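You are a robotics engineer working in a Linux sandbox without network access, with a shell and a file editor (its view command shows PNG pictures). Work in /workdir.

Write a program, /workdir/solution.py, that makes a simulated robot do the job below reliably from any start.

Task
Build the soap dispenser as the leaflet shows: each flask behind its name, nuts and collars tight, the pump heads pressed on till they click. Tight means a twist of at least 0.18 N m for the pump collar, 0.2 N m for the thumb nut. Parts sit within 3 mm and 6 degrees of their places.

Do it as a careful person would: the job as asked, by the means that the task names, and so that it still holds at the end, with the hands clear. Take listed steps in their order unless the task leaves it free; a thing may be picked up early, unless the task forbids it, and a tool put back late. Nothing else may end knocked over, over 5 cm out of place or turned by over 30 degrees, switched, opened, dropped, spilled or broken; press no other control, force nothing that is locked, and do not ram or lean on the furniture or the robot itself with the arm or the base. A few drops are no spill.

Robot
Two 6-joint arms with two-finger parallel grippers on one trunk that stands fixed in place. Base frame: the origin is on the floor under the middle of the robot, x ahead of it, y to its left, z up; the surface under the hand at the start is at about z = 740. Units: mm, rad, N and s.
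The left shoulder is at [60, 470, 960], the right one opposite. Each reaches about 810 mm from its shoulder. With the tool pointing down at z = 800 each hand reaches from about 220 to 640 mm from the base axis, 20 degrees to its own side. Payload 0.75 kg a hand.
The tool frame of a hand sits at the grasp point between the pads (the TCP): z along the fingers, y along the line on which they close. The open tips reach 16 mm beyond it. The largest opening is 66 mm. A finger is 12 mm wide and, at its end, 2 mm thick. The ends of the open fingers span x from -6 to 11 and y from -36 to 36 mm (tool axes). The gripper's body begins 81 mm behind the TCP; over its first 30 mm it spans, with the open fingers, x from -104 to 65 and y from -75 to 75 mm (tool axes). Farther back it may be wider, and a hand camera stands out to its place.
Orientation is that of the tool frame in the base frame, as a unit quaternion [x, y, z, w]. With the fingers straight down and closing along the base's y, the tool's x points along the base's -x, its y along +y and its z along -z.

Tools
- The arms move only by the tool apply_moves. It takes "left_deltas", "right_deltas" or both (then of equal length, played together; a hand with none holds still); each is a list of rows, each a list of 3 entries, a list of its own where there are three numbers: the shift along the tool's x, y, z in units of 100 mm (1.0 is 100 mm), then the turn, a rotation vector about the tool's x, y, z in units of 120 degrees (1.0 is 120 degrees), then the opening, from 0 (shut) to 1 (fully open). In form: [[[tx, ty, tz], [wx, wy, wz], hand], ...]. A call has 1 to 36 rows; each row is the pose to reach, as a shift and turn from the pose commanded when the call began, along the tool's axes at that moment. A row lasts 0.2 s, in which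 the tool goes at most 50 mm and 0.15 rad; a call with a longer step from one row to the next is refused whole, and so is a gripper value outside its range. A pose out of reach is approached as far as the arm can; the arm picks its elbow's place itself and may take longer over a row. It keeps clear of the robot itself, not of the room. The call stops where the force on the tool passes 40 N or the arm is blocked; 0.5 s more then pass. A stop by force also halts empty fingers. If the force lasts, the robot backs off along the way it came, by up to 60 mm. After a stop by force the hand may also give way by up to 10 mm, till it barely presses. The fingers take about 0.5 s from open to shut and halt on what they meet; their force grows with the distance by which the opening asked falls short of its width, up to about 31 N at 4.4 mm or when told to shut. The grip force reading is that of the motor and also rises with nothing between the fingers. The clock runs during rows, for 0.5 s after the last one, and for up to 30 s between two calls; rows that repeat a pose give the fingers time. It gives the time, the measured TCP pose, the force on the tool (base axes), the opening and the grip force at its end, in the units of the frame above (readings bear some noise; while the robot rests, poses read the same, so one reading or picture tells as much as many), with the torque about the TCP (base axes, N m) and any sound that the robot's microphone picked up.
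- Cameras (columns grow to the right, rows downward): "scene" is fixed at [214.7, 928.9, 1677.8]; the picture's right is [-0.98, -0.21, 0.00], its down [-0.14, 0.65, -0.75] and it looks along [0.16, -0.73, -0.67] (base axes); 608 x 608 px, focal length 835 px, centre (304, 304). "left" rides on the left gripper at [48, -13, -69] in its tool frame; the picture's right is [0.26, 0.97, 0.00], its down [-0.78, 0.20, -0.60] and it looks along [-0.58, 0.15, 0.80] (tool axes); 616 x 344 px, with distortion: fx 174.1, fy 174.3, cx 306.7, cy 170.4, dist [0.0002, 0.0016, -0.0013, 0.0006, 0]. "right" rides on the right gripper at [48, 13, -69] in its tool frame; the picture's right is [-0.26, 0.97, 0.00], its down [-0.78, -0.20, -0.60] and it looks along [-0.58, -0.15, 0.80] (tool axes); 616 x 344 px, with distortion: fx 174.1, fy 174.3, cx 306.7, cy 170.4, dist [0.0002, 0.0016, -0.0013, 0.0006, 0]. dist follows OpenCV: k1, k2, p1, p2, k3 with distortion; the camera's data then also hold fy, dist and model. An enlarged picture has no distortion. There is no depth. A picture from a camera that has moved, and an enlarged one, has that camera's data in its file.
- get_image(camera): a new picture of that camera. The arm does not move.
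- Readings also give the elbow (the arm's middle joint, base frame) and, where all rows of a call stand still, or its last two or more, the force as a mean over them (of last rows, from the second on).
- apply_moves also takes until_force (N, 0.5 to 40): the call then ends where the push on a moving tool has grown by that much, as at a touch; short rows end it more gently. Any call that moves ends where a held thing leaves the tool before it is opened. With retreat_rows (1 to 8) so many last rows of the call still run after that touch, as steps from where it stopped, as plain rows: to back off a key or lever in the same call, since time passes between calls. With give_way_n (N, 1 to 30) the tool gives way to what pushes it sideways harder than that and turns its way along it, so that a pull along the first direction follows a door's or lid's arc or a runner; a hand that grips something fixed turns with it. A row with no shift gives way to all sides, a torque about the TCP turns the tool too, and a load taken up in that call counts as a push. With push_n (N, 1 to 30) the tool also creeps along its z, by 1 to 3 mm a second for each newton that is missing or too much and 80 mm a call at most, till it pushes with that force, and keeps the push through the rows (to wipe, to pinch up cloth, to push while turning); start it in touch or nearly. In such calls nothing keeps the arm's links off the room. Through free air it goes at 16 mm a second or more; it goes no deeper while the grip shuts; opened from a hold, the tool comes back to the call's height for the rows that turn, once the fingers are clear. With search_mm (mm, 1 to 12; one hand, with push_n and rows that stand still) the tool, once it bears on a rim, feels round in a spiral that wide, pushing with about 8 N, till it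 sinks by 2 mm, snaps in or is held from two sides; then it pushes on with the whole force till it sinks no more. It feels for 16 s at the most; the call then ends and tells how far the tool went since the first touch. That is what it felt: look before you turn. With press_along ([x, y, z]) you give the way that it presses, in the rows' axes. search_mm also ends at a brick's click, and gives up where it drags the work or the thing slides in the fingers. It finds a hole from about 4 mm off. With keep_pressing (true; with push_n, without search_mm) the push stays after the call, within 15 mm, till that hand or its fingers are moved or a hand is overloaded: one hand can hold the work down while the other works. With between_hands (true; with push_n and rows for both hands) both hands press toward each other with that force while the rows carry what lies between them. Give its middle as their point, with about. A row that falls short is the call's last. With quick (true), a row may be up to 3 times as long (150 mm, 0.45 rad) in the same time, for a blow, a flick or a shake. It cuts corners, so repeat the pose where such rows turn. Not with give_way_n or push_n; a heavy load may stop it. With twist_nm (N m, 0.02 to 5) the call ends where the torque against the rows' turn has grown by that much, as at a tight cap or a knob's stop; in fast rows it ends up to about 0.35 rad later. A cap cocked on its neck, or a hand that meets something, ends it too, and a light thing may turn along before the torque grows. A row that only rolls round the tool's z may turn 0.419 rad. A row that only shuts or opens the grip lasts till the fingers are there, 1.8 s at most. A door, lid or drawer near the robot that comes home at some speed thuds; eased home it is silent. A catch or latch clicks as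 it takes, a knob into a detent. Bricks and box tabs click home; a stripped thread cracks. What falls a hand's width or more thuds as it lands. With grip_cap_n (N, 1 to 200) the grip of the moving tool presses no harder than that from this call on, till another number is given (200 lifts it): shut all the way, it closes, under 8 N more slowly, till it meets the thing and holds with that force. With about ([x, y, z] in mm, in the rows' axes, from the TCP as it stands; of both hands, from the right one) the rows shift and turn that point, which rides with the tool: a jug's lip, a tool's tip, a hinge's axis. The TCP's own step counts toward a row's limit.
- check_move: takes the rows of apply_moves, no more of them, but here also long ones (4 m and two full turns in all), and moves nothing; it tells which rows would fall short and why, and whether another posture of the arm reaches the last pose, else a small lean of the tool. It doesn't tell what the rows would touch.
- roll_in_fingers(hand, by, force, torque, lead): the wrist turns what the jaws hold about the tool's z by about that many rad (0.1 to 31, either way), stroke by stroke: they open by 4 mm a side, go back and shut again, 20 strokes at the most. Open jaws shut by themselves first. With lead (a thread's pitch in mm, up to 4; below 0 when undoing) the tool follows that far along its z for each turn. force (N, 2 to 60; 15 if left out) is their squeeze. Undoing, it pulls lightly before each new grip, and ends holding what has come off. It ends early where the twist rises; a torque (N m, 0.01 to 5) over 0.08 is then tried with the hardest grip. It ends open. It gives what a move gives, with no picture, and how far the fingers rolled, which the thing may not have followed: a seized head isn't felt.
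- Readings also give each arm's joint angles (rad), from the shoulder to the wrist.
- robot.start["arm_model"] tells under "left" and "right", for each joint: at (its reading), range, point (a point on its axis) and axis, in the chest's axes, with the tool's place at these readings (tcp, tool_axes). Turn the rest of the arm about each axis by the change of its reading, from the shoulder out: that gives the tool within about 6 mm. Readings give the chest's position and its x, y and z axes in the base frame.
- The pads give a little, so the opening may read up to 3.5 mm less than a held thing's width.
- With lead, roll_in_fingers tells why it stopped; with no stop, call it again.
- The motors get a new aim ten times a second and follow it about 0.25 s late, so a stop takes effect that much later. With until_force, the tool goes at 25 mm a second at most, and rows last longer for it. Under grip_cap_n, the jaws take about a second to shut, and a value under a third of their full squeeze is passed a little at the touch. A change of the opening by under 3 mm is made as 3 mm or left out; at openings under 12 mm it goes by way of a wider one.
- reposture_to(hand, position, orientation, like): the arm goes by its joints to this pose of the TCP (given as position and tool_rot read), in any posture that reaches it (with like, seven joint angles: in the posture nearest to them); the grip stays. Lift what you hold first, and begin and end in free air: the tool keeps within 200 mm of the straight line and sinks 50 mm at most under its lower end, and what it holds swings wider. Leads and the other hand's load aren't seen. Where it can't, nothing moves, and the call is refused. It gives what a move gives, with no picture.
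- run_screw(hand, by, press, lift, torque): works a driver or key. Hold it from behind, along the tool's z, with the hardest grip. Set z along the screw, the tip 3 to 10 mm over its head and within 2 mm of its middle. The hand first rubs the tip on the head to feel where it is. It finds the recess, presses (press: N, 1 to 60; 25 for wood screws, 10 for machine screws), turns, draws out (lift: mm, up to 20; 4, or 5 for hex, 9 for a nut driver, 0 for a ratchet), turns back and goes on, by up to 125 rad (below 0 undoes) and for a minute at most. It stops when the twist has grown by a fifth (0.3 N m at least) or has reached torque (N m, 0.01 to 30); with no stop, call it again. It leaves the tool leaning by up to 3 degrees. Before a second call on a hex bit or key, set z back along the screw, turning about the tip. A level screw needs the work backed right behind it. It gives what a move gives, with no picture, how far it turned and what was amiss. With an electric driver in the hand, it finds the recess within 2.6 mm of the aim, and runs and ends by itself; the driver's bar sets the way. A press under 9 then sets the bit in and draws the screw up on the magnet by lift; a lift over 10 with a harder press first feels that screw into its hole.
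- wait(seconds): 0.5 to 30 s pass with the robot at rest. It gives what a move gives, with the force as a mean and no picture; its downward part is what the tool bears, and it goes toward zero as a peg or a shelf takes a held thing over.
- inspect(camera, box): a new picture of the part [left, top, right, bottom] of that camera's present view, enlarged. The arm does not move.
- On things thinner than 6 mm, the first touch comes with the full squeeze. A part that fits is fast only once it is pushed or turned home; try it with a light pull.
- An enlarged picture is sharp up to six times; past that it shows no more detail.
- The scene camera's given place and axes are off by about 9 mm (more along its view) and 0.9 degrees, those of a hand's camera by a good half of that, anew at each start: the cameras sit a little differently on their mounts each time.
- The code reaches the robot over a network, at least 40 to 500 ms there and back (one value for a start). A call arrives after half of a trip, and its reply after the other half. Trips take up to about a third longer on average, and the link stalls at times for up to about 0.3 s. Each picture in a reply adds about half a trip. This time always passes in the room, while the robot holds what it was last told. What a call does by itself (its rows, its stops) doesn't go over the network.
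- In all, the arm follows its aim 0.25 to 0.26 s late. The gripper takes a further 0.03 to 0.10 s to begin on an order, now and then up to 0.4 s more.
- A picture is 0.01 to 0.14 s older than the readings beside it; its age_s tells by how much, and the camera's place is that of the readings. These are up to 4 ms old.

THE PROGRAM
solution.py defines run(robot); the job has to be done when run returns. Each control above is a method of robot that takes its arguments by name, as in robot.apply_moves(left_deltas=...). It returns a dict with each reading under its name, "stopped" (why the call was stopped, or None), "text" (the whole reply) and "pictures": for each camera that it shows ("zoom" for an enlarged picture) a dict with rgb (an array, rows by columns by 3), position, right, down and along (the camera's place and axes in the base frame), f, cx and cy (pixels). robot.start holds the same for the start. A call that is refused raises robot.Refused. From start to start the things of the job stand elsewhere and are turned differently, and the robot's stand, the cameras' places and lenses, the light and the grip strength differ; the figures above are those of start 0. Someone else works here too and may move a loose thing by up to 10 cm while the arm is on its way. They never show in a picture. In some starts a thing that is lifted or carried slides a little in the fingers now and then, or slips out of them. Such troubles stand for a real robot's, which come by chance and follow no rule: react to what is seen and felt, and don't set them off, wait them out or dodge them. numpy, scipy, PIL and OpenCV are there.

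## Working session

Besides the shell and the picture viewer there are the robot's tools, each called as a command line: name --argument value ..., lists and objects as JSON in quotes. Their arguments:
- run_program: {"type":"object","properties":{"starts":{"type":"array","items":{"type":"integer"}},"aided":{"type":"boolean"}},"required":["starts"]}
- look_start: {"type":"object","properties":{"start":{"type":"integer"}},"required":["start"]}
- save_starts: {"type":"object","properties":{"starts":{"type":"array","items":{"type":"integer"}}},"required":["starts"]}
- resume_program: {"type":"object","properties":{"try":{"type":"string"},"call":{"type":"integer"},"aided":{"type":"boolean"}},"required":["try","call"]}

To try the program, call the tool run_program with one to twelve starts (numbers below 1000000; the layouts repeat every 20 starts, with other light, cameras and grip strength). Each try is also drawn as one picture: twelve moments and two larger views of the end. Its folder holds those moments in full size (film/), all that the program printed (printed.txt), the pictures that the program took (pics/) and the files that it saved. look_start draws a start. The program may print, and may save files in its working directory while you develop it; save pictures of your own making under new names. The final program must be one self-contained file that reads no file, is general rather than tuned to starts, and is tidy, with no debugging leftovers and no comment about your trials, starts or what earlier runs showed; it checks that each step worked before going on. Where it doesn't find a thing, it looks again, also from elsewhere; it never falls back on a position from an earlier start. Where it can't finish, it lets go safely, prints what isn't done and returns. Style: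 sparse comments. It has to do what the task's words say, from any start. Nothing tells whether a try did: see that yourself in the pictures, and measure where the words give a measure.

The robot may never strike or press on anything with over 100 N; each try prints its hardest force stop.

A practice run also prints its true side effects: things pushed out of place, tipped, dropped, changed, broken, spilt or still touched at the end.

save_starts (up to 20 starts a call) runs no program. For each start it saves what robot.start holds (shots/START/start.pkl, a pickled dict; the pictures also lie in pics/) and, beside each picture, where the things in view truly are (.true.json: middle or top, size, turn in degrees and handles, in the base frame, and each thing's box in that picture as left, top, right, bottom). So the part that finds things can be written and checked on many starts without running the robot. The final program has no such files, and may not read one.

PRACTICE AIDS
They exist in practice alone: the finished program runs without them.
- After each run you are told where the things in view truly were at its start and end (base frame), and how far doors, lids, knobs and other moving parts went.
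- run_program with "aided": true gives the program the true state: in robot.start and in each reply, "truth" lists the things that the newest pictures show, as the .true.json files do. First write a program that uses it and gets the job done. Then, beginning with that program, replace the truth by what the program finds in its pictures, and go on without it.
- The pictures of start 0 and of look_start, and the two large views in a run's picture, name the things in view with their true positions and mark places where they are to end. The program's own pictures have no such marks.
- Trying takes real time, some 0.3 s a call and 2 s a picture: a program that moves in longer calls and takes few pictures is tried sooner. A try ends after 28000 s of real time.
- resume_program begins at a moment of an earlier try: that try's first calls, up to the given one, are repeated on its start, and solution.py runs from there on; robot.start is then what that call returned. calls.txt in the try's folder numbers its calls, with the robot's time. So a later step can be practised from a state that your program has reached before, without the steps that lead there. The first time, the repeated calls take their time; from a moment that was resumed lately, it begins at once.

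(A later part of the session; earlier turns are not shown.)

View /tmp/m.png

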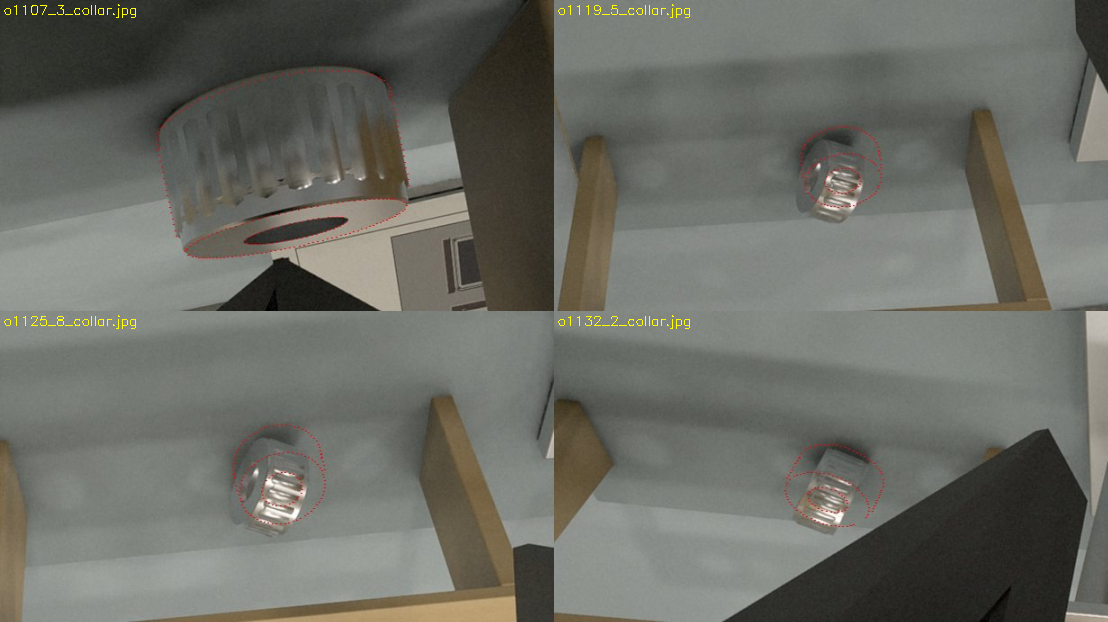

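```bash
cd /workdir && ls && wc -l src/*.py && diff -r src src_033 | head -220
```

```text
pics
runs
shots
solution.py
src
src_018
src_021
src_023
src_024
src_025b
src_029
src_033
start0
w
  220 src/10_geom.py
  192 src/20_parts.py
  149 src/30_vision.py
  288 src/40_arm.py
  325 src/50_scene.py
  229 src/60_plan.py
  402 src/70_work.py
  154 src/80_job.py
   14 src/90_run.py
 1973 total
diff -r src/20_parts.py src_033/20_parts.py
9,10c9
< RACK_MIDDLE = -245.35
< RACK_PLACES = [upright(34.9, RACK_MIDDLE + y, 755.6) for y in (55.05, 0, -55.05)]
---
> RACK_PLACES = [upright(34.9, y, 755.6) for y in (-190.3, -245.4, -300.4)]
24c23
<     return (x > 17 - reach) & (np.abs(y - RACK_MIDDLE) < 57 + reach) & (z < 824)
---
>     return (x > 17 - reach) & (np.abs(y + 245.3) < 55 + reach) & (z < 821)
diff -r src/60_plan.py src_033/60_plan.py
58,61d57
< # Shut fingertips in a collar's bore.
< HOOK = Grasps([(rot_z(rad(azimuth)) @ (5.5, 0, 11), azimuth) for azimuth in span(30, 10)],
<               width=0, spare=0, clear=32, entry=0, slack=0, tilts=(37, 44, 51, 57))
< 
198,209d193
< def plan_drag(scene, arms, thing):
<     """A move that draws a collar under the rack away from the leg that keeps the open fingers from it."""
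<     if thing.kind != 'collar' or lean_of(thing.T) > 0.1 or not under_rack(thing.T[:3, 3], 16):
<         return Move(np.inf, thing)
<     relief, poses, moves = scene.relief([thing]), np.vstack(HOOK.poses), []
<     target = pose((-20, np.clip(RACK_MIDDLE - thing.T[1, 3], -40, 40), 0)) @ thing.T
<     for arm in arms:
<         cost = pose_cost(arm, relief, thing.T @ poses, 0, HOOK.clear)
<         moves.append(Move(cost.min(), thing, arm, poses[cost.argmin()], target, False, HOOK))
<     return cheapest(moves)
< 
< 
212c196
<     for planner in (lambda *known: plan_way(*known, target), plan_rescue, plan_drag, plan_clearing):
---
>     for planner in (lambda *known: plan_way(*known, target), plan_rescue, plan_clearing):
diff -r src/70_work.py src_033/70_work.py
165,166c165
<         depth = apply(thing.T, thing.skin)[:, 2].max() - apply(thing.T @ move.grasp, Grasps.TIPS)[2]
<         over = min(depth + (10 if move.grasps is HOOK else 6), 25)
---
>         over = min(apply(thing.T, thing.skin)[:, 2].max() - apply(thing.T @ move.grasp, Grasps.TIPS)[2] + 6, 25)
201,208d199
< 
<     def drag(self, move):
<         arm, thing = move.arm, move.thing
<         self.reach_for(move)
<         arm.nudge(*[pose(part * (move.target - thing.T)[:3, 3]) for part in np.linspace(0.1, 1, 10)])
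<         thing.forget()
<         arm.relax()
<         arm.lift(35)
diff -r src/80_job.py src_033/80_job.py
44,46d43
<                 if move.grasps is HOOK:
<                     self.drag(move)
<                     return False
```

```bash
cd /workdir && grep -n TEXT runs/034_start115/out.txt | cut -c1-400 | head; cat w/dv.py | head -120
```

```text
364:[1923 2222s]    TEXT stops so far: 1, the hardest at 40 N
365:[1923 2222s]    TEXT stopped in row 7 (right hand): the force on the tool passed its limit at 40 N (the readings are from after the stop); the commanded pose is now the me
368:[1924 2222s]    TEXT stops so far: 1, the hardest at 40 N
369:[1925 2224s]    TEXT stops so far: 1, the hardest at 40 N
371:[1926 2226s]    TEXT stops so far: 1, the hardest at 40 N
379:[1933 2230s]    TEXT stops so far: 1, the hardest at 40 N
387:[1940 2234s]    TEXT stops so far: 1, the hardest at 40 N
395:[1947 2239s]    TEXT stops so far: 1, the hardest at 40 N
403:[1954 2244s]    TEXT stops so far: 1, the hardest at 40 N
404:[1955 2246s]    TEXT stops so far: 1, the hardest at 40 N
# development layer: logging, overlays, checkpoints
import pickle,time,base64,zlib,traceback
np.set_printoptions(precision=1,suppress=True,linewidth=200)
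_p=print
DV=dict(n=0,clock=0,k=0,t0=time.time())
def print(*a): _p('[%d %.0fs]'%(DV['n'],DV['clock']),*a,file=open('out.txt','a'),flush=True)
def T6(T): return untwist(T)*[1,1,1,57.3,57.3,57.3]
def v3(x): return ' '.join('%.1f'%a for a in x)
class Counting:
    def __init__(s,r): s.r=r;s.start=r.start;s.Refused=r.Refused
    def __getattr__(s,name):
        f=getattr(s.r,name)
        def g(**k):
            t0=time.time();rep=f(**k);DV[name]=DV.get(name,0)+time.time()-t0;DV['n']+=1;DV['clock']=rep.get('clock',DV['clock'])
            if DV['clock']>DV.get('cap',3200): raise RuntimeError('sim time cap')
            if 'truth' in rep: DV['truth']=rep['truth']
            t=rep.get('text','')
            if name!='inspect':
                open('calls.log','a').write('#%d %s %s\n%s\n'%(DV['n'],name,{a:(len(b) if 'deltas' in a else b) for a,b in k.items()},t))
            for l in t.split('\n'):
                if 'heard' in l or name!='inspect' and not l.startswith(('clock','left_','right_','chest')) and 'joints allow' not in l and l.strip(): print('   TEXT',l[:150])
            return rep
        return g
def overlay(view,shape,T,others,tag):
    im=(255*(view.rgb[:,:,::-1]/255.)**.7).astype('uint8').copy()
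    P,D,n=seen_edges(shape,T,others)
    for u,v in np.round(view.outline(apply(T,P),D@T[:3,:3].T,n,4)[1]).astype(int): im[v,u:u+2]=(0,0,255)
    DV['k']+=1;cv2.imwrite('o%04d_%d_%s.jpg'%(DV['n'],DV['k']%10,tag),im,[1,85])
_match=Scene.match
def match(self,arm,views,thing,T,frame,spread):
    seen=_match(self,arm,views,thing,T,frame,spread)
    if DV.get('quiet'): seen.view=views[-1];views[-1].fields={}
    elif not DV.get('survey') or len(views)==1:
        print('  match',thing.name,'%.2f/%d'%(seen.share,seen.count),v3(T6(inv(frame)@seen.T@inv(T)@frame)),'@',v3(T[:3,3]))
        overlay(views[-1],thing.shape,inv(arm.camera)@seen.T,self.blockers(arm,[thing]),thing.kind)
    return seen
Scene.match=match
_sight=Scene.sight;_noise=Scene.noise
def noise(arm,seen): DV['seen']=seen;return _noise(arm,seen)
Scene.noise=staticmethod(noise)
def sight(self,arm,views,marks):
    H=arm.hand;lo=arm.calibration.loose;g=_sight(self,arm,views,marks);s=DV['seen'];st=self.stand in marks;c=arm.calibration.state
    print('  sight',arm.side,g,'SB'[not st]+'L'*int(lo and st),'%.2f/%d'%(s.share,s.count),v3(apply(arm.hand,(0,0,30))-apply(H,(0,0,30))),'|',v3(T6(arm.hand@inv(H))[3:]),('| slid '+v3([c[18],c[19],deg(c[20])]))*st)
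    if not g and st and s.count>60: overlay(views[0],Group([(m.shape,m.T) for m in marks]),s.T,self.blockers(arm,marks),'bad')
    return g
Scene.sight=sight
def trace(cls,name,before=None,after=None):
    f=getattr(cls,name);static=isinstance(cls.__dict__.get(name),staticmethod)
    def g(*a,**k):
        b=a if static else a[1:]
        if before: print(name,before(*b))
        r=f(*a,**k)
        if after: print(name,'->',r,after(*b))
        return r
    setattr(cls,name,staticmethod(g) if static else g)
def ft(A): return 'F %s T %s'%(v3(A.reply[A.side+'_ft_force']),A.reply[A.side+'_wrist_torque'])
trace(Worker,'reach_for',lambda m:'%s %s cost %.1f direct %s tilt %.0f az %.0f at %s'%(m.thing.name,m.arm.side,m.cost,m.direct,deg(np.arctan2(*-(m.thing.T@m.grasp)[2,[0,2]])),deg(azimuth_of(m.thing.T@m.grasp)),v3(m.thing.T[:3,3])),
      lambda m:v3(apply(m.arm.hand,Grasps.TIPS)-apply(m.thing.T@m.grasp,Grasps.TIPS)))
trace(Worker,'take',None,lambda m:'width %.1f'%m.arm.width)
trace(Worker,'sits',None,lambda A,th,seat:'%s %s'%(th.name,'lost' if th.T is None else v3(T6(inv(seat)@th.T))))
trace(Worker,'press',None,lambda A:v3(T6(A.hand@A.load))+' '+ft(A))
trace(Worker,'back_off',lambda:'')
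trace(Worker,'screw',None,lambda th,*a:th.name)
trace(Job,'put',lambda name,seat,*h:'%s %s ========'%(name,v3(seat[:3,3])))
_survey=Worker.survey
def survey(self,arm,spot,*a):
    print('survey',arm.side,spot);DV['survey']=1
    try: _survey(self,arm,spot,*a)
    finally: DV['survey']=0
Worker.survey=survey
_comb=Worker.comb
def comb(self,arm,thing,spot,*a):
    DV['quiet']=1
    try: r=_comb(self,arm,thing,spot,*a)
    finally: DV['quiet']=0
    print('comb',thing.name,arm.side,v3(spot),a[-1],' | '.join('%.2f/%d %s L%.0f'%(s.share,s.count,v3(apply(s.T,thing.middle)),deg(lean_of(s.T))) for s in r[:3]))
    if r: overlay(r[0].view,thing.shape,inv(arm.camera)@r[0].T,self.scene.blockers(arm,[thing]),'comb')
    return r
Worker.comb=comb
_feel=Worker.feel_in;_nudge=Arm.nudge;_play=Arm.play
def nudge(self,*a):
    _nudge(self,*a)
    if DV.get('feel') is not None: DV['tr']+='|'+'w'*(len(a)>1)+v3(apply(self.hand,DV['feel'][1])-DV['feel'][0])+' f%.0f'%self.push
Arm.nudge=nudge
def play(self,*a,**k):
    a0=azimuth_of(self.hand);p0=apply(self.hand,Grasps.TIPS);r=_play(self,*a,**k)
    if 'twist_nm' in k: print('  stroke %.2f'%k['twist_nm'],r,'%.0f'%deg(wrap(a0-azimuth_of(self.hand))),'tips',v3(p0),'>',v3(apply(self.hand,Grasps.TIPS)-p0),ft(self),self.width)
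    return r
Arm.play=play
trace(Worker,'put_back',lambda A:'TEXT')
_centre=Worker.centre_on
def centre_on(self,arm,hosts,target):
    T=_centre(self,arm,hosts,target);print('  centre',v3((T-target)[:2,3]));return T
Worker.centre_on=centre_on
def feel_in(self,arm,target,entry):
    p=apply(inv(arm.load),Grasps.TIPS)*(1,1,0) if arm.held.kind=='tray' else 70*UP*(arm.held.kind=='insert')
    print('  pose err',v3(T6(inv(target)@arm.hand@arm.load)),'az %.0f'%deg(azimuth_of(arm.hand)));DV['feel']=apply(target,p),apply(arm.load,p);DV['tr']='';r=None
    try: r=_feel(self,arm,target,entry);return r
    finally: DV['feel']=None;print('  feel',arm.held.kind,r,DV['tr'],'rot',v3(T6(inv(target)@arm.hand@arm.load)[3:]))
Worker.feel_in=feel_in
def checkpoint(W,tag):
    th=W.scene.things;ix=lambda t:None if t is None else th.index(t)
    st=dict(n=DV['n'],things=[{k:v for k,v in t.__dict__.items() if k in('T','placed','landmark','origin')} for t in th],board=W.scene.board.T,active=W.active and W.active.side,seats={ix(t):T for t,T in W.seats.items()},tag=tag,
      arms=[dict({k:getattr(A,k) for k in('command','opening','load','size','mount','q','width','clicked','push')},held=ix(A.held),cal={k:getattr(A.calibration,k) for k in('start','last','state','cov')},lens=(A.lens.f,A.lens.centre)) for A in W.arms])
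    pickle.dump(st,open('ck_%s.pkl'%tag,'wb'));print('CHECKPOINT',tag,DV['n'])
def worker(robot):
    robot=Counting(robot)
    if 'STATE' not in globals(): return Job(robot)
    st=pickle.loads(zlib.decompress(base64.b64decode(STATE)))
    st=min(st,key=lambda s:sum(np.abs(Chain(sd).forward(a['q'])[:3,3]-robot.start[sd+'_position']).max() for sd,a in zip(('left','right'),s['arms'])))
    W=Job.__new__(Job);W.scene=Scene();DV['n']=st['n'];W.arms=[];W.mishaps=Trouble,robot.Refused;DV['tag']=st['tag']
    W.scene.board.T=W.scene.rack.T=st['board'];W.stand_seen=False
    W.seats={W.scene.things[i]:T for i,T in st['seats'].items()}
    for t,d in zip(W.scene.things,st['things']): t.__dict__.update(d)
    for side,d in zip(('left','right'),st['arms']):
        A=Arm.__new__(Arm);A.robot,A.side,A.chain=robot,side,Chain(side);A.__dict__.update(d)
        A.held=None if d['held'] is None else W.scene.things[d['held']]
        A.calibration=Calibration(A.chain,np.eye(4));A.calibration.__dict__.update(d['cal'])
        A.lens=View.__new__(View);A.lens.f,A.lens.centre=d['lens'];A.reply=robot.start;W.arms.append(A)
    W.left,W.right=W.arms;W.active=st['active'] and getattr(W,st['active']);return W
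```

```bash
cd /workdir && cat src/60_plan.py src/80_job.py src/90_run.py
```

```text
# Planning

class Grasps:
    """How a kind of part is handled.

    grips lists where the fingertips close on it, with the azimuth; poses are the hand's, by tilt and grip.
    Heights count from its seat: it is free at clear, meets a rim at entry and may be let go below slack.
    play is how far to the side of the seat it may come to rest.
    """
    TIPS = np.array([2.0, 0.0, 16.0])

    def __init__(self, grips, width, spare, clear, entry, slack, play=4.5,
                 tilts=(10, 20, 30, 37, 44), best_tilt=35, last_resort=()):
        self.width, self.opening, self.least = width, width + 2 * spare, max(width - 4.5, 0.8)
        self.clear, self.entry, self.slack, self.play = clear, entry, slack, play
        self.poses = np.array([[aim(point, rad(azimuth), rad(tilt), self.TIPS) for point, azimuth in grips]
                               for tilt in tilts + last_resort])
        self.bias = np.array([[((tilt - best_tilt) / 25) ** 2] for tilt in tilts] + [[6]] * len(last_resort))


def all_round(z):
    return [((0, 0, z), azimuth) for azimuth in range(0, 360, 10)]


DETOUR_COST = 2.5
STEEP = (10, 20, 30, 37, 44, 52, 60)
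GRASPS = {
    'tray': Grasps([((x, -42 * m, 7), 90 * m) for x in (-19.8, 19.8) for m in (-1, 1)],
                   width=2.5, spare=8, clear=20, entry=4.3, slack=2.6, play=2.6, best_tilt=20),
    'flask': Grasps(all_round(99), width=24, spare=8, clear=52, entry=35.3, slack=5, play=2.6, tilts=STEEP, best_tilt=30),
    'yoke': Grasps([((0, 0, -0.5), 90), ((0, 0, -0.5), -90)],
                   width=41.4, spare=7, clear=40, entry=24, slack=6, play=2.6, tilts=(30, 37, 44), best_tilt=40),
    'nut': Grasps(all_round(6), width=26.3, spare=6, clear=24, entry=7.1, slack=3),
    'insert': Grasps(all_round(107.5), width=13.9, spare=8, clear=115, entry=36, slack=5, tilts=STEEP),
    'collar': Grasps(all_round(6), width=33.4, spare=5, clear=32, entry=11, slack=2.8, last_resort=(53,)),
    'head': Grasps([grip for grip in all_round(12) if abs(grip[1] % 180 - 90) > 50],
                   width=24.9, spare=6, clear=28, entry=10.4, slack=2.8)}


def any_tilt(kind, points, width, azimuths=(-90, 90)):
    usual = GRASPS[kind]
    return Grasps([(point, azimuth) for point in points for azimuth in azimuths], width, 6,
                  usual.clear, usual.entry, usual.slack, usual.play, tuple(np.arange(7.5, 360, 15)))


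# Grasps for parts that have toppled or lie awkwardly.
RESCUE = {'tray': [any_tilt('tray', grid((-19.8, 19.8), (-42, 0, 42), [7]), 2.5)],
          'flask': [any_tilt('flask', [(0, 0, 101)], 24), any_tilt('flask', grid([0], (0, 10), (25, 45, 65)), 43.6)],
          'yoke': [any_tilt('yoke', grid([0], span(60, 20), [-0.5]), 41.4),
                   any_tilt('yoke', grid([0], (-30, 30), [-0.5]), 36, (0, 180))],
          'nut': [any_tilt('nut', [(0, 0, 6)], 26.3, range(0, 360, 45))],
          'insert': [any_tilt('insert', [(0, 0, 108.5)], 13.9)],
          'collar': [any_tilt('collar', [(0, 0, 8)], 33.4, range(0, 360, 45))],
          'head': [any_tilt('head', [(-10.5, 0, 17.3)], 45.8)]}

# Shut fingertips in a collar's bore.
HOOK = Grasps([(rot_z(rad(azimuth)) @ (5.5, 0, 11), azimuth) for azimuth in span(30, 10)],
              width=0, spare=0, clear=32, entry=0, slack=0, tilts=(37, 44, 51, 57))


def reach_cost(arm, H):
    q = arm.calibration.joints(H)
    waist, shoulder, elbow, forearm, wrist, _ = np.moveaxis(q, -1, 0)
    across_trunk = (waist + 0.5 * shoulder - 1.66) / 0.08
    cost = sum(np.maximum(x, 0) ** 2 for x in (across_trunk, (1.0 - elbow) / 0.4, abs(forearm) / 1.3, (0.6 - wrist) / 0.3))
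    return np.where(np.all((q > LOW_LIMITS) & (q < HIGH_LIMITS), axis=-1), cost, np.inf)


def room_cost(relief, H, opening):
    """A cost for how near the hand comes to things at each pose and on its way up."""
    skin, out = hand_skin(opening), way_out(H)
    points = apply(H, skin)
    points += under_rack(points, 16)[..., None] * (out[:, None] + 14 * UP)
    points[..., 2] -= 0.8 + 0.04 * (16 - skin[:, 2])
    sideways = out.any(1) & (H[:, 1, 1] < np.cos(rad(35)))
    tips = skin[:, 2] > -5
    sunk = np.where(tips, floor_at(points[..., 0], points[..., 1]), BOARD_TOP) - points[..., 2]
    cost = np.where(np.any(sunk > 6 * tips, axis=1) | sideways, np.inf, 6.0 * np.any(sunk > 0, axis=1))
    cost[np.any(points[..., 2] + 3 * tips < relief.height(points, 1.5), axis=1)] = np.inf
    for margin, penalty in ((1.5, 6.0), (3, 3.0), (6, 1.5), (9, 0.8), (15, 0.4)):
        cost[np.any(points[..., 2] < relief.height(points, margin), axis=1)] += penalty
    return cost


def pose_cost(arm, relief, H, opening, clear):
    flat = H.reshape(-1, 4, 4)
    cost = np.maximum(reach_cost(arm, flat), reach_cost(arm, raised(flat, clear)))
    free = np.isfinite(cost)
    if free.any():
        cost[free] += room_cost(relief, flat[free], opening)
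    return cost.reshape(H.shape[:-2])


class Move:
    """One arm takes a thing with the hand at grasp, in the thing's frame, and sets it down at target.

    That is its final place if the move is direct.
    """

    def __init__(self, cost, thing, arm=None, grasp=None, target=None, direct=True, grasps=None):
        self.cost, self.thing, self.arm, self.grasp, self.target, self.direct = cost, thing, arm, grasp, target, direct
        self.grasps = grasps or GRASPS[thing.kind]


def cheapest(moves):
    return min(moves, key=lambda move: move.cost)


def plan_move(arm, relief, thing, source, target):
    grasps = GRASPS[thing.kind]
    taking = pose_cost(arm, relief, source @ grasps.poses, grasps.opening, grasps.clear) + grasps.bias
    if not np.isfinite(taking).any():
        return Move(np.inf, thing)
    if thing.period is None:
        setting = pose_cost(arm, relief, target @ grasps.poses, grasps.opening, grasps.clear)
        tilt = np.argmin(taking.min(1) + setting.min(1))
        take, put = taking[tilt].argmin(), setting[tilt].argmin()
        return Move(taking[tilt, take] + setting[tilt, put], thing, arm, grasps.poses[tilt, take],
                    target @ upright(0, 0, 0, rad(10) * (put - take)))
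    moves = []
    for yaw in np.arange(0, 6.28, thing.period):
        turned = target @ upright(0, 0, 0, yaw)
        cost = taking + pose_cost(arm, relief, turned @ grasps.poses, grasps.opening, grasps.clear)
        moves.append(Move(cost.min(), thing, arm, grasps.poses[np.unravel_index(cost.argmin(), cost.shape)], turned))
    return cheapest(moves)


def resting_places(scene, relief, thing, period, lie=np.eye(4)):
    """Where the thing can be set down for a while, to change hands or grips, turned by less than period."""
    step = np.pi if thing.kind == 'yoke' else np.pi / 4
    turns = [upright(0, 0, 0, yaw) @ lie for yaw in np.arange(0, period or 0.1, step)]
    if thing.kind in ('insert', 'yoke') and not lean_of(lie):
        return [T @ turn for T in scene.holders(thing) if not under_rack(T[:3, 3], 5) for turn in turns]
    places = [upright(x, y, BOARD_TOP) @ turn for x, y in grid((-190, -140), (-130, -40, 40, 130)) for turn in turns]
    return [T for T in places if relief.height(apply(T, thing.skin), 15).max() < BOARD_TOP]


def plan_way(scene, arms, thing, target):
    """The first move on the cheapest way to the target with the usual grasps."""
    if lean_of(thing.T) > 0.6:
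        return Move(np.inf, thing)
    relief = scene.relief([thing])

    def best(source, end):
        return cheapest(plan_move(arm, relief, thing, source, end) for arm in arms)

    move = best(thing.T, target)
    if move.cost > DETOUR_COST + 0.5:
        places = [T for T in resting_places(scene, relief, thing, thing.period) if norm((T - target)[:3, 3]) > 10]
        for rest, T in sorted(((best(T, target).cost + DETOUR_COST, T) for T in places), key=lambda entry: entry[0]):
            if rest >= move.cost:
                break
            first = best(thing.T, T)
            first.cost, first.direct = first.cost + rest, False
            move = cheapest([move, first])
    return move


def plan_rescue(scene, arms, thing):
    """The first move on the cheapest way to get the thing upright to a free place."""
    relief = scene.relief([thing])
    rests = np.array([thing.T] + [T for lie in thing.lies for T in resting_places(scene, relief, thing, 2 * np.pi, lie)])
    options = [(arm, grasps, grasp) for arm in arms for grasps in RESCUE[thing.kind] for grasp in np.vstack(grasps.poses)]
    costs = []
    for arm, grasps, grasp in options:
        H = rests @ grasp
        slant = 3 * (1 + H[:, 2, 2]) + (H[:, 2, 1] * grasps.width / 10) ** 2
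        lever = norm(apply(grasp, Grasps.TIPS) - thing.middle) / 40
        costs.append(pose_cost(arm, relief, H, grasps.opening, grasps.clear) + slant + lever)
    costs, remaining = np.array(costs), np.r_[np.inf, np.where(rests[1:, 2, 2] > 0.99, 0, np.inf)]
    for _ in range(3):
        onward = (costs + remaining).min(1) + DETOUR_COST
        remaining = np.minimum(remaining, (costs.T + onward).min(1))
    best = (costs[:, 0] + onward).argmin()
    arm, grasps, grasp = options[best]
    return Move(remaining[0], thing, arm, grasp, rests[(costs[best] + remaining).argmin()], False, grasps)


def plan_clearing(scene, arms, thing):
    """A move that takes the nearest loose neighbour away from a thing that is hemmed in."""
    def gap(T):
        return norm((apply(thing.T, thing.core) - T[:3, 3])[:, :2], axis=1).min()

    for other in sorted(scene.standing([thing]), key=lambda other: gap(other.T)):
        if not other.placed and not other.landmark and lean_of(other.T) < 0.1 and gap(other.T) < 45 + other.top[2] / 2:
            relief = scene.relief([other])
            moves = [plan_move(arm, relief, other, other.T, T) for arm in arms
                     for T in resting_places(scene, relief, other, other.period) if gap(T) > 110]
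            if any(np.isfinite(move.cost) for move in moves):
                move = cheapest(moves)
                move.direct = False
                return move
    return Move(np.inf, thing)


def plan_drag(scene, arms, thing):
    """A move that draws a collar under the rack away from the leg that keeps the open fingers from it."""
    if thing.kind != 'collar' or lean_of(thing.T) > 0.1 or not under_rack(thing.T[:3, 3], 16):
        return Move(np.inf, thing)
    relief, poses, moves = scene.relief([thing]), np.vstack(HOOK.poses), []
    target = pose((-20, np.clip(RACK_MIDDLE - thing.T[1, 3], -40, 40), 0)) @ thing.T
    for arm in arms:
        cost = pose_cost(arm, relief, thing.T @ poses, 0, HOOK.clear)
        moves.append(Move(cost.min(), thing, arm, poses[cost.argmin()], target, False, HOOK))
    return cheapest(moves)


def plan(scene, arms, things, target):
    """The best move toward having one of the things at the target, if there is any."""
    for planner in (lambda *known: plan_way(*known, target), plan_rescue, plan_drag, plan_clearing):
        move = cheapest(planner(scene, arms, thing) for thing in things)
        if np.isfinite(move.cost):
            return move
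    return None


def plan_strokes(scene, arms, thing, seat):
    """The grasp from which a clockwise stroke goes best, with the angle of that stroke."""
    relief, grasps, options = scene.relief([thing]), GRASPS[thing.kind], []
    for arm in arms:
        cost = pose_cost(arm, relief, seat @ grasps.poses, grasps.opening, 10) + 0.5 * grasps.bias
        worst = cost
        for steps in range(1, 13):
            worst = np.maximum(worst, np.roll(cost, steps, axis=1))
            grasp = grasps.poses[np.unravel_index(worst.argmin(), worst.shape)]
            options.append((Move(worst.min() + 25 / steps, thing, arm, grasp, seat), rad(10) * steps))
    return min(options, key=lambda option: option[0].cost)


# The job

NUT_START, NUT_SEAT, COLLAR_START, COLLAR_SEAT, HEAD_SEAT = 865.0, 859.1, 872.9, 866.9, 898.2
MIDDLE_FIRST = (1, 0, 2)


class Job(Worker):
    def __init__(self, robot):
        super().__init__(robot)
        self.mishaps = Trouble, robot.Refused
        self.seats = {}

    def persist(self, attempt, tries, failure):
        """Repeats an attempt until it succeeds."""
        troubled = False
        for _ in range(tries):
            try:
                if troubled:
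                    self.back_off()
                troubled = False
                if attempt():
                    return
            except self.mishaps as mishap:
                troubled = True
                print('Trying again:', mishap)
        raise Trouble(failure)

    def put(self, name, seat, *hosts):
        """Brings a loose part of this name to the seat, which lies on the hosts; a head is pressed on as well."""
        move = None

        def attempt():
            nonlocal move
            if not self.active.held:
                again = move and move.thing.name == name and move.thing.T is not None
                choices = [move.thing] if again else self.find(name)
                move = plan(self.scene, self.arms, choices, seat)
                if move is None:
                    for thing in choices:
                        thing.miss()
                    raise Trouble(f'no hand can take the {name}')
                if move.grasps is HOOK:
                    self.drag(move)
                    return False
                self.take(move)
            arm, thing = move.arm, move.thing
            if not self.set_down(move, hosts):
                self.put_back(arm)
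                return False
            self.let_go(arm, thing)
            return (self.sits(arm, thing, move.target) or thing.kind == 'head') and move.direct

        self.persist(attempt, 10, f'the {name} did not go into its place')
        thing = move.thing
        thing.placed, thing.landmark = True, thing.kind in ('flask', 'yoke')
        self.seats[thing] = move.target
        return thing

    def tighten(self, thing, height, turns):
        seat = upright(*thing.T[:2, 3], height)

        def attempt():
            if thing.T is None:
                thing.T = seat
            tight = self.screw(thing, seat, turns + 2)
            return self.sits(self.active, thing, seat) and tight

        self.persist(attempt, 4, f'the {thing.name} did not get tight')
        self.seats[thing] = seat

    def point_spout(self, head):
        """Turns a head that does not point over the tray."""
        seat = self.seats[head]

        def attempt():
            if head.T is None:
                head.T = seat
            elif abs(yaw_of(head.T)) < rad(2.5):
                return True
            relief = self.scene.relief([head])
            move = cheapest(plan_move(arm, relief, head, head.T, seat) for arm in self.arms)
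            self.reach_for(move)
            arm = move.arm
            self.clasp(arm, head)
            for _ in range(4):
                arm.turn_to(upright(0, 0, 0, -yaw_of(head.T)) @ arm.hand, Grasps.TIPS)
                halfway = blend(head.T, pose(head.T[:3, 3]), 0.5)
                seen = self.scene.match_resting(arm, self.look(arm, apply(seat, head.skin)), head, halfway, 1.5)
                if seen.share < 0.6 or abs(yaw_of(seen.T)) < rad(2):
                    break
                head.T = seen.T
            self.let_go(arm, head)
            self.sits(arm, head, seat)
            return head.T is not None and abs(yaw_of(head.T)) < rad(3.5)

        self.persist(attempt, 4, 'a spout does not point over the tray')

    def placed(self, kind):
        """The parts of this kind on the stand, from left to right."""
        return sorted((thing for thing in self.seats if thing.kind == kind), key=lambda thing: -self.seats[thing][1, 3])

    def find_stand(self):
        for arm in (self.right, self.left):
            self.persist(lambda: self.calibrate(arm), 2, f'the {arm.side} camera did not find the stand')

    def set_tray(self):
        self.put('tray', upright(TRAY_X, 0, PLATE_TOP))

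    def set_flasks(self):
        for name, y in zip(FLASKS, POCKETS):
            self.put(name, upright(0, y, PLATE_TOP))

    def set_yoke(self):
        x, y = 0.7 * np.mean([flask.T[:2, 3] for flask in self.placed('flask')], axis=0)
        self.put('yoke', upright(x, y, POST_TOP))

    def screw_nuts(self):
        for y in STUDS:
            self.tighten(self.put('nut', upright(0, y, NUT_START)), NUT_SEAT, 6)

    def set_inserts(self):
        for flask in self.placed('flask'):
            self.put('insert', upright(*flask.T[:2, 3], INSERT_SEAT), flask)

    def screw_collars(self):
        for k in MIDDLE_FIRST:
            flask, insert = self.placed('flask')[k], self.placed('insert')[k]
            self.tighten(self.put('collar', upright(*flask.T[:2, 3], COLLAR_START), insert, flask), COLLAR_SEAT, 3)

    def press_heads(self):
        for k in MIDDLE_FIRST:
            insert, collar = self.placed('insert')[k], self.placed('collar')[k]
            self.point_spout(self.put('head', upright(*collar.T[:2, 3], HEAD_SEAT), insert, collar))

    def clear_hands(self):
        for arm in self.arms:
            self.park(arm)

    def give_up(self):
        """Sets down what the hand still holds and takes both hands away."""
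        try:
            self.back_off()
            if self.active.held:
                self.put_back(self.active)
            self.clear_hands()
        except self.mishaps as mishap:
            print('The hands are not clear:', mishap)

    def steps(self):
        return [('finding the stand', self.find_stand), ('the drip tray', self.set_tray), ('the flasks', self.set_flasks),
                ('the yoke', self.set_yoke), ('the thumb nuts', self.screw_nuts), ('the pump inserts', self.set_inserts),
                ('the collars', self.screw_collars), ('the pump heads', self.press_heads), ('clearing the hands', self.clear_hands)]


def run(robot):
    job = Job(robot)
    steps = job.steps()
    for k, (_, step) in enumerate(steps):
        try:
            step()
        except job.mishaps as mishap:
            print('Giving up:', mishap)
            print('Not done:', ', '.join(name for name, _ in steps[k:]))
            job.give_up()
            return
    print('The soap dispenser is built.')
```

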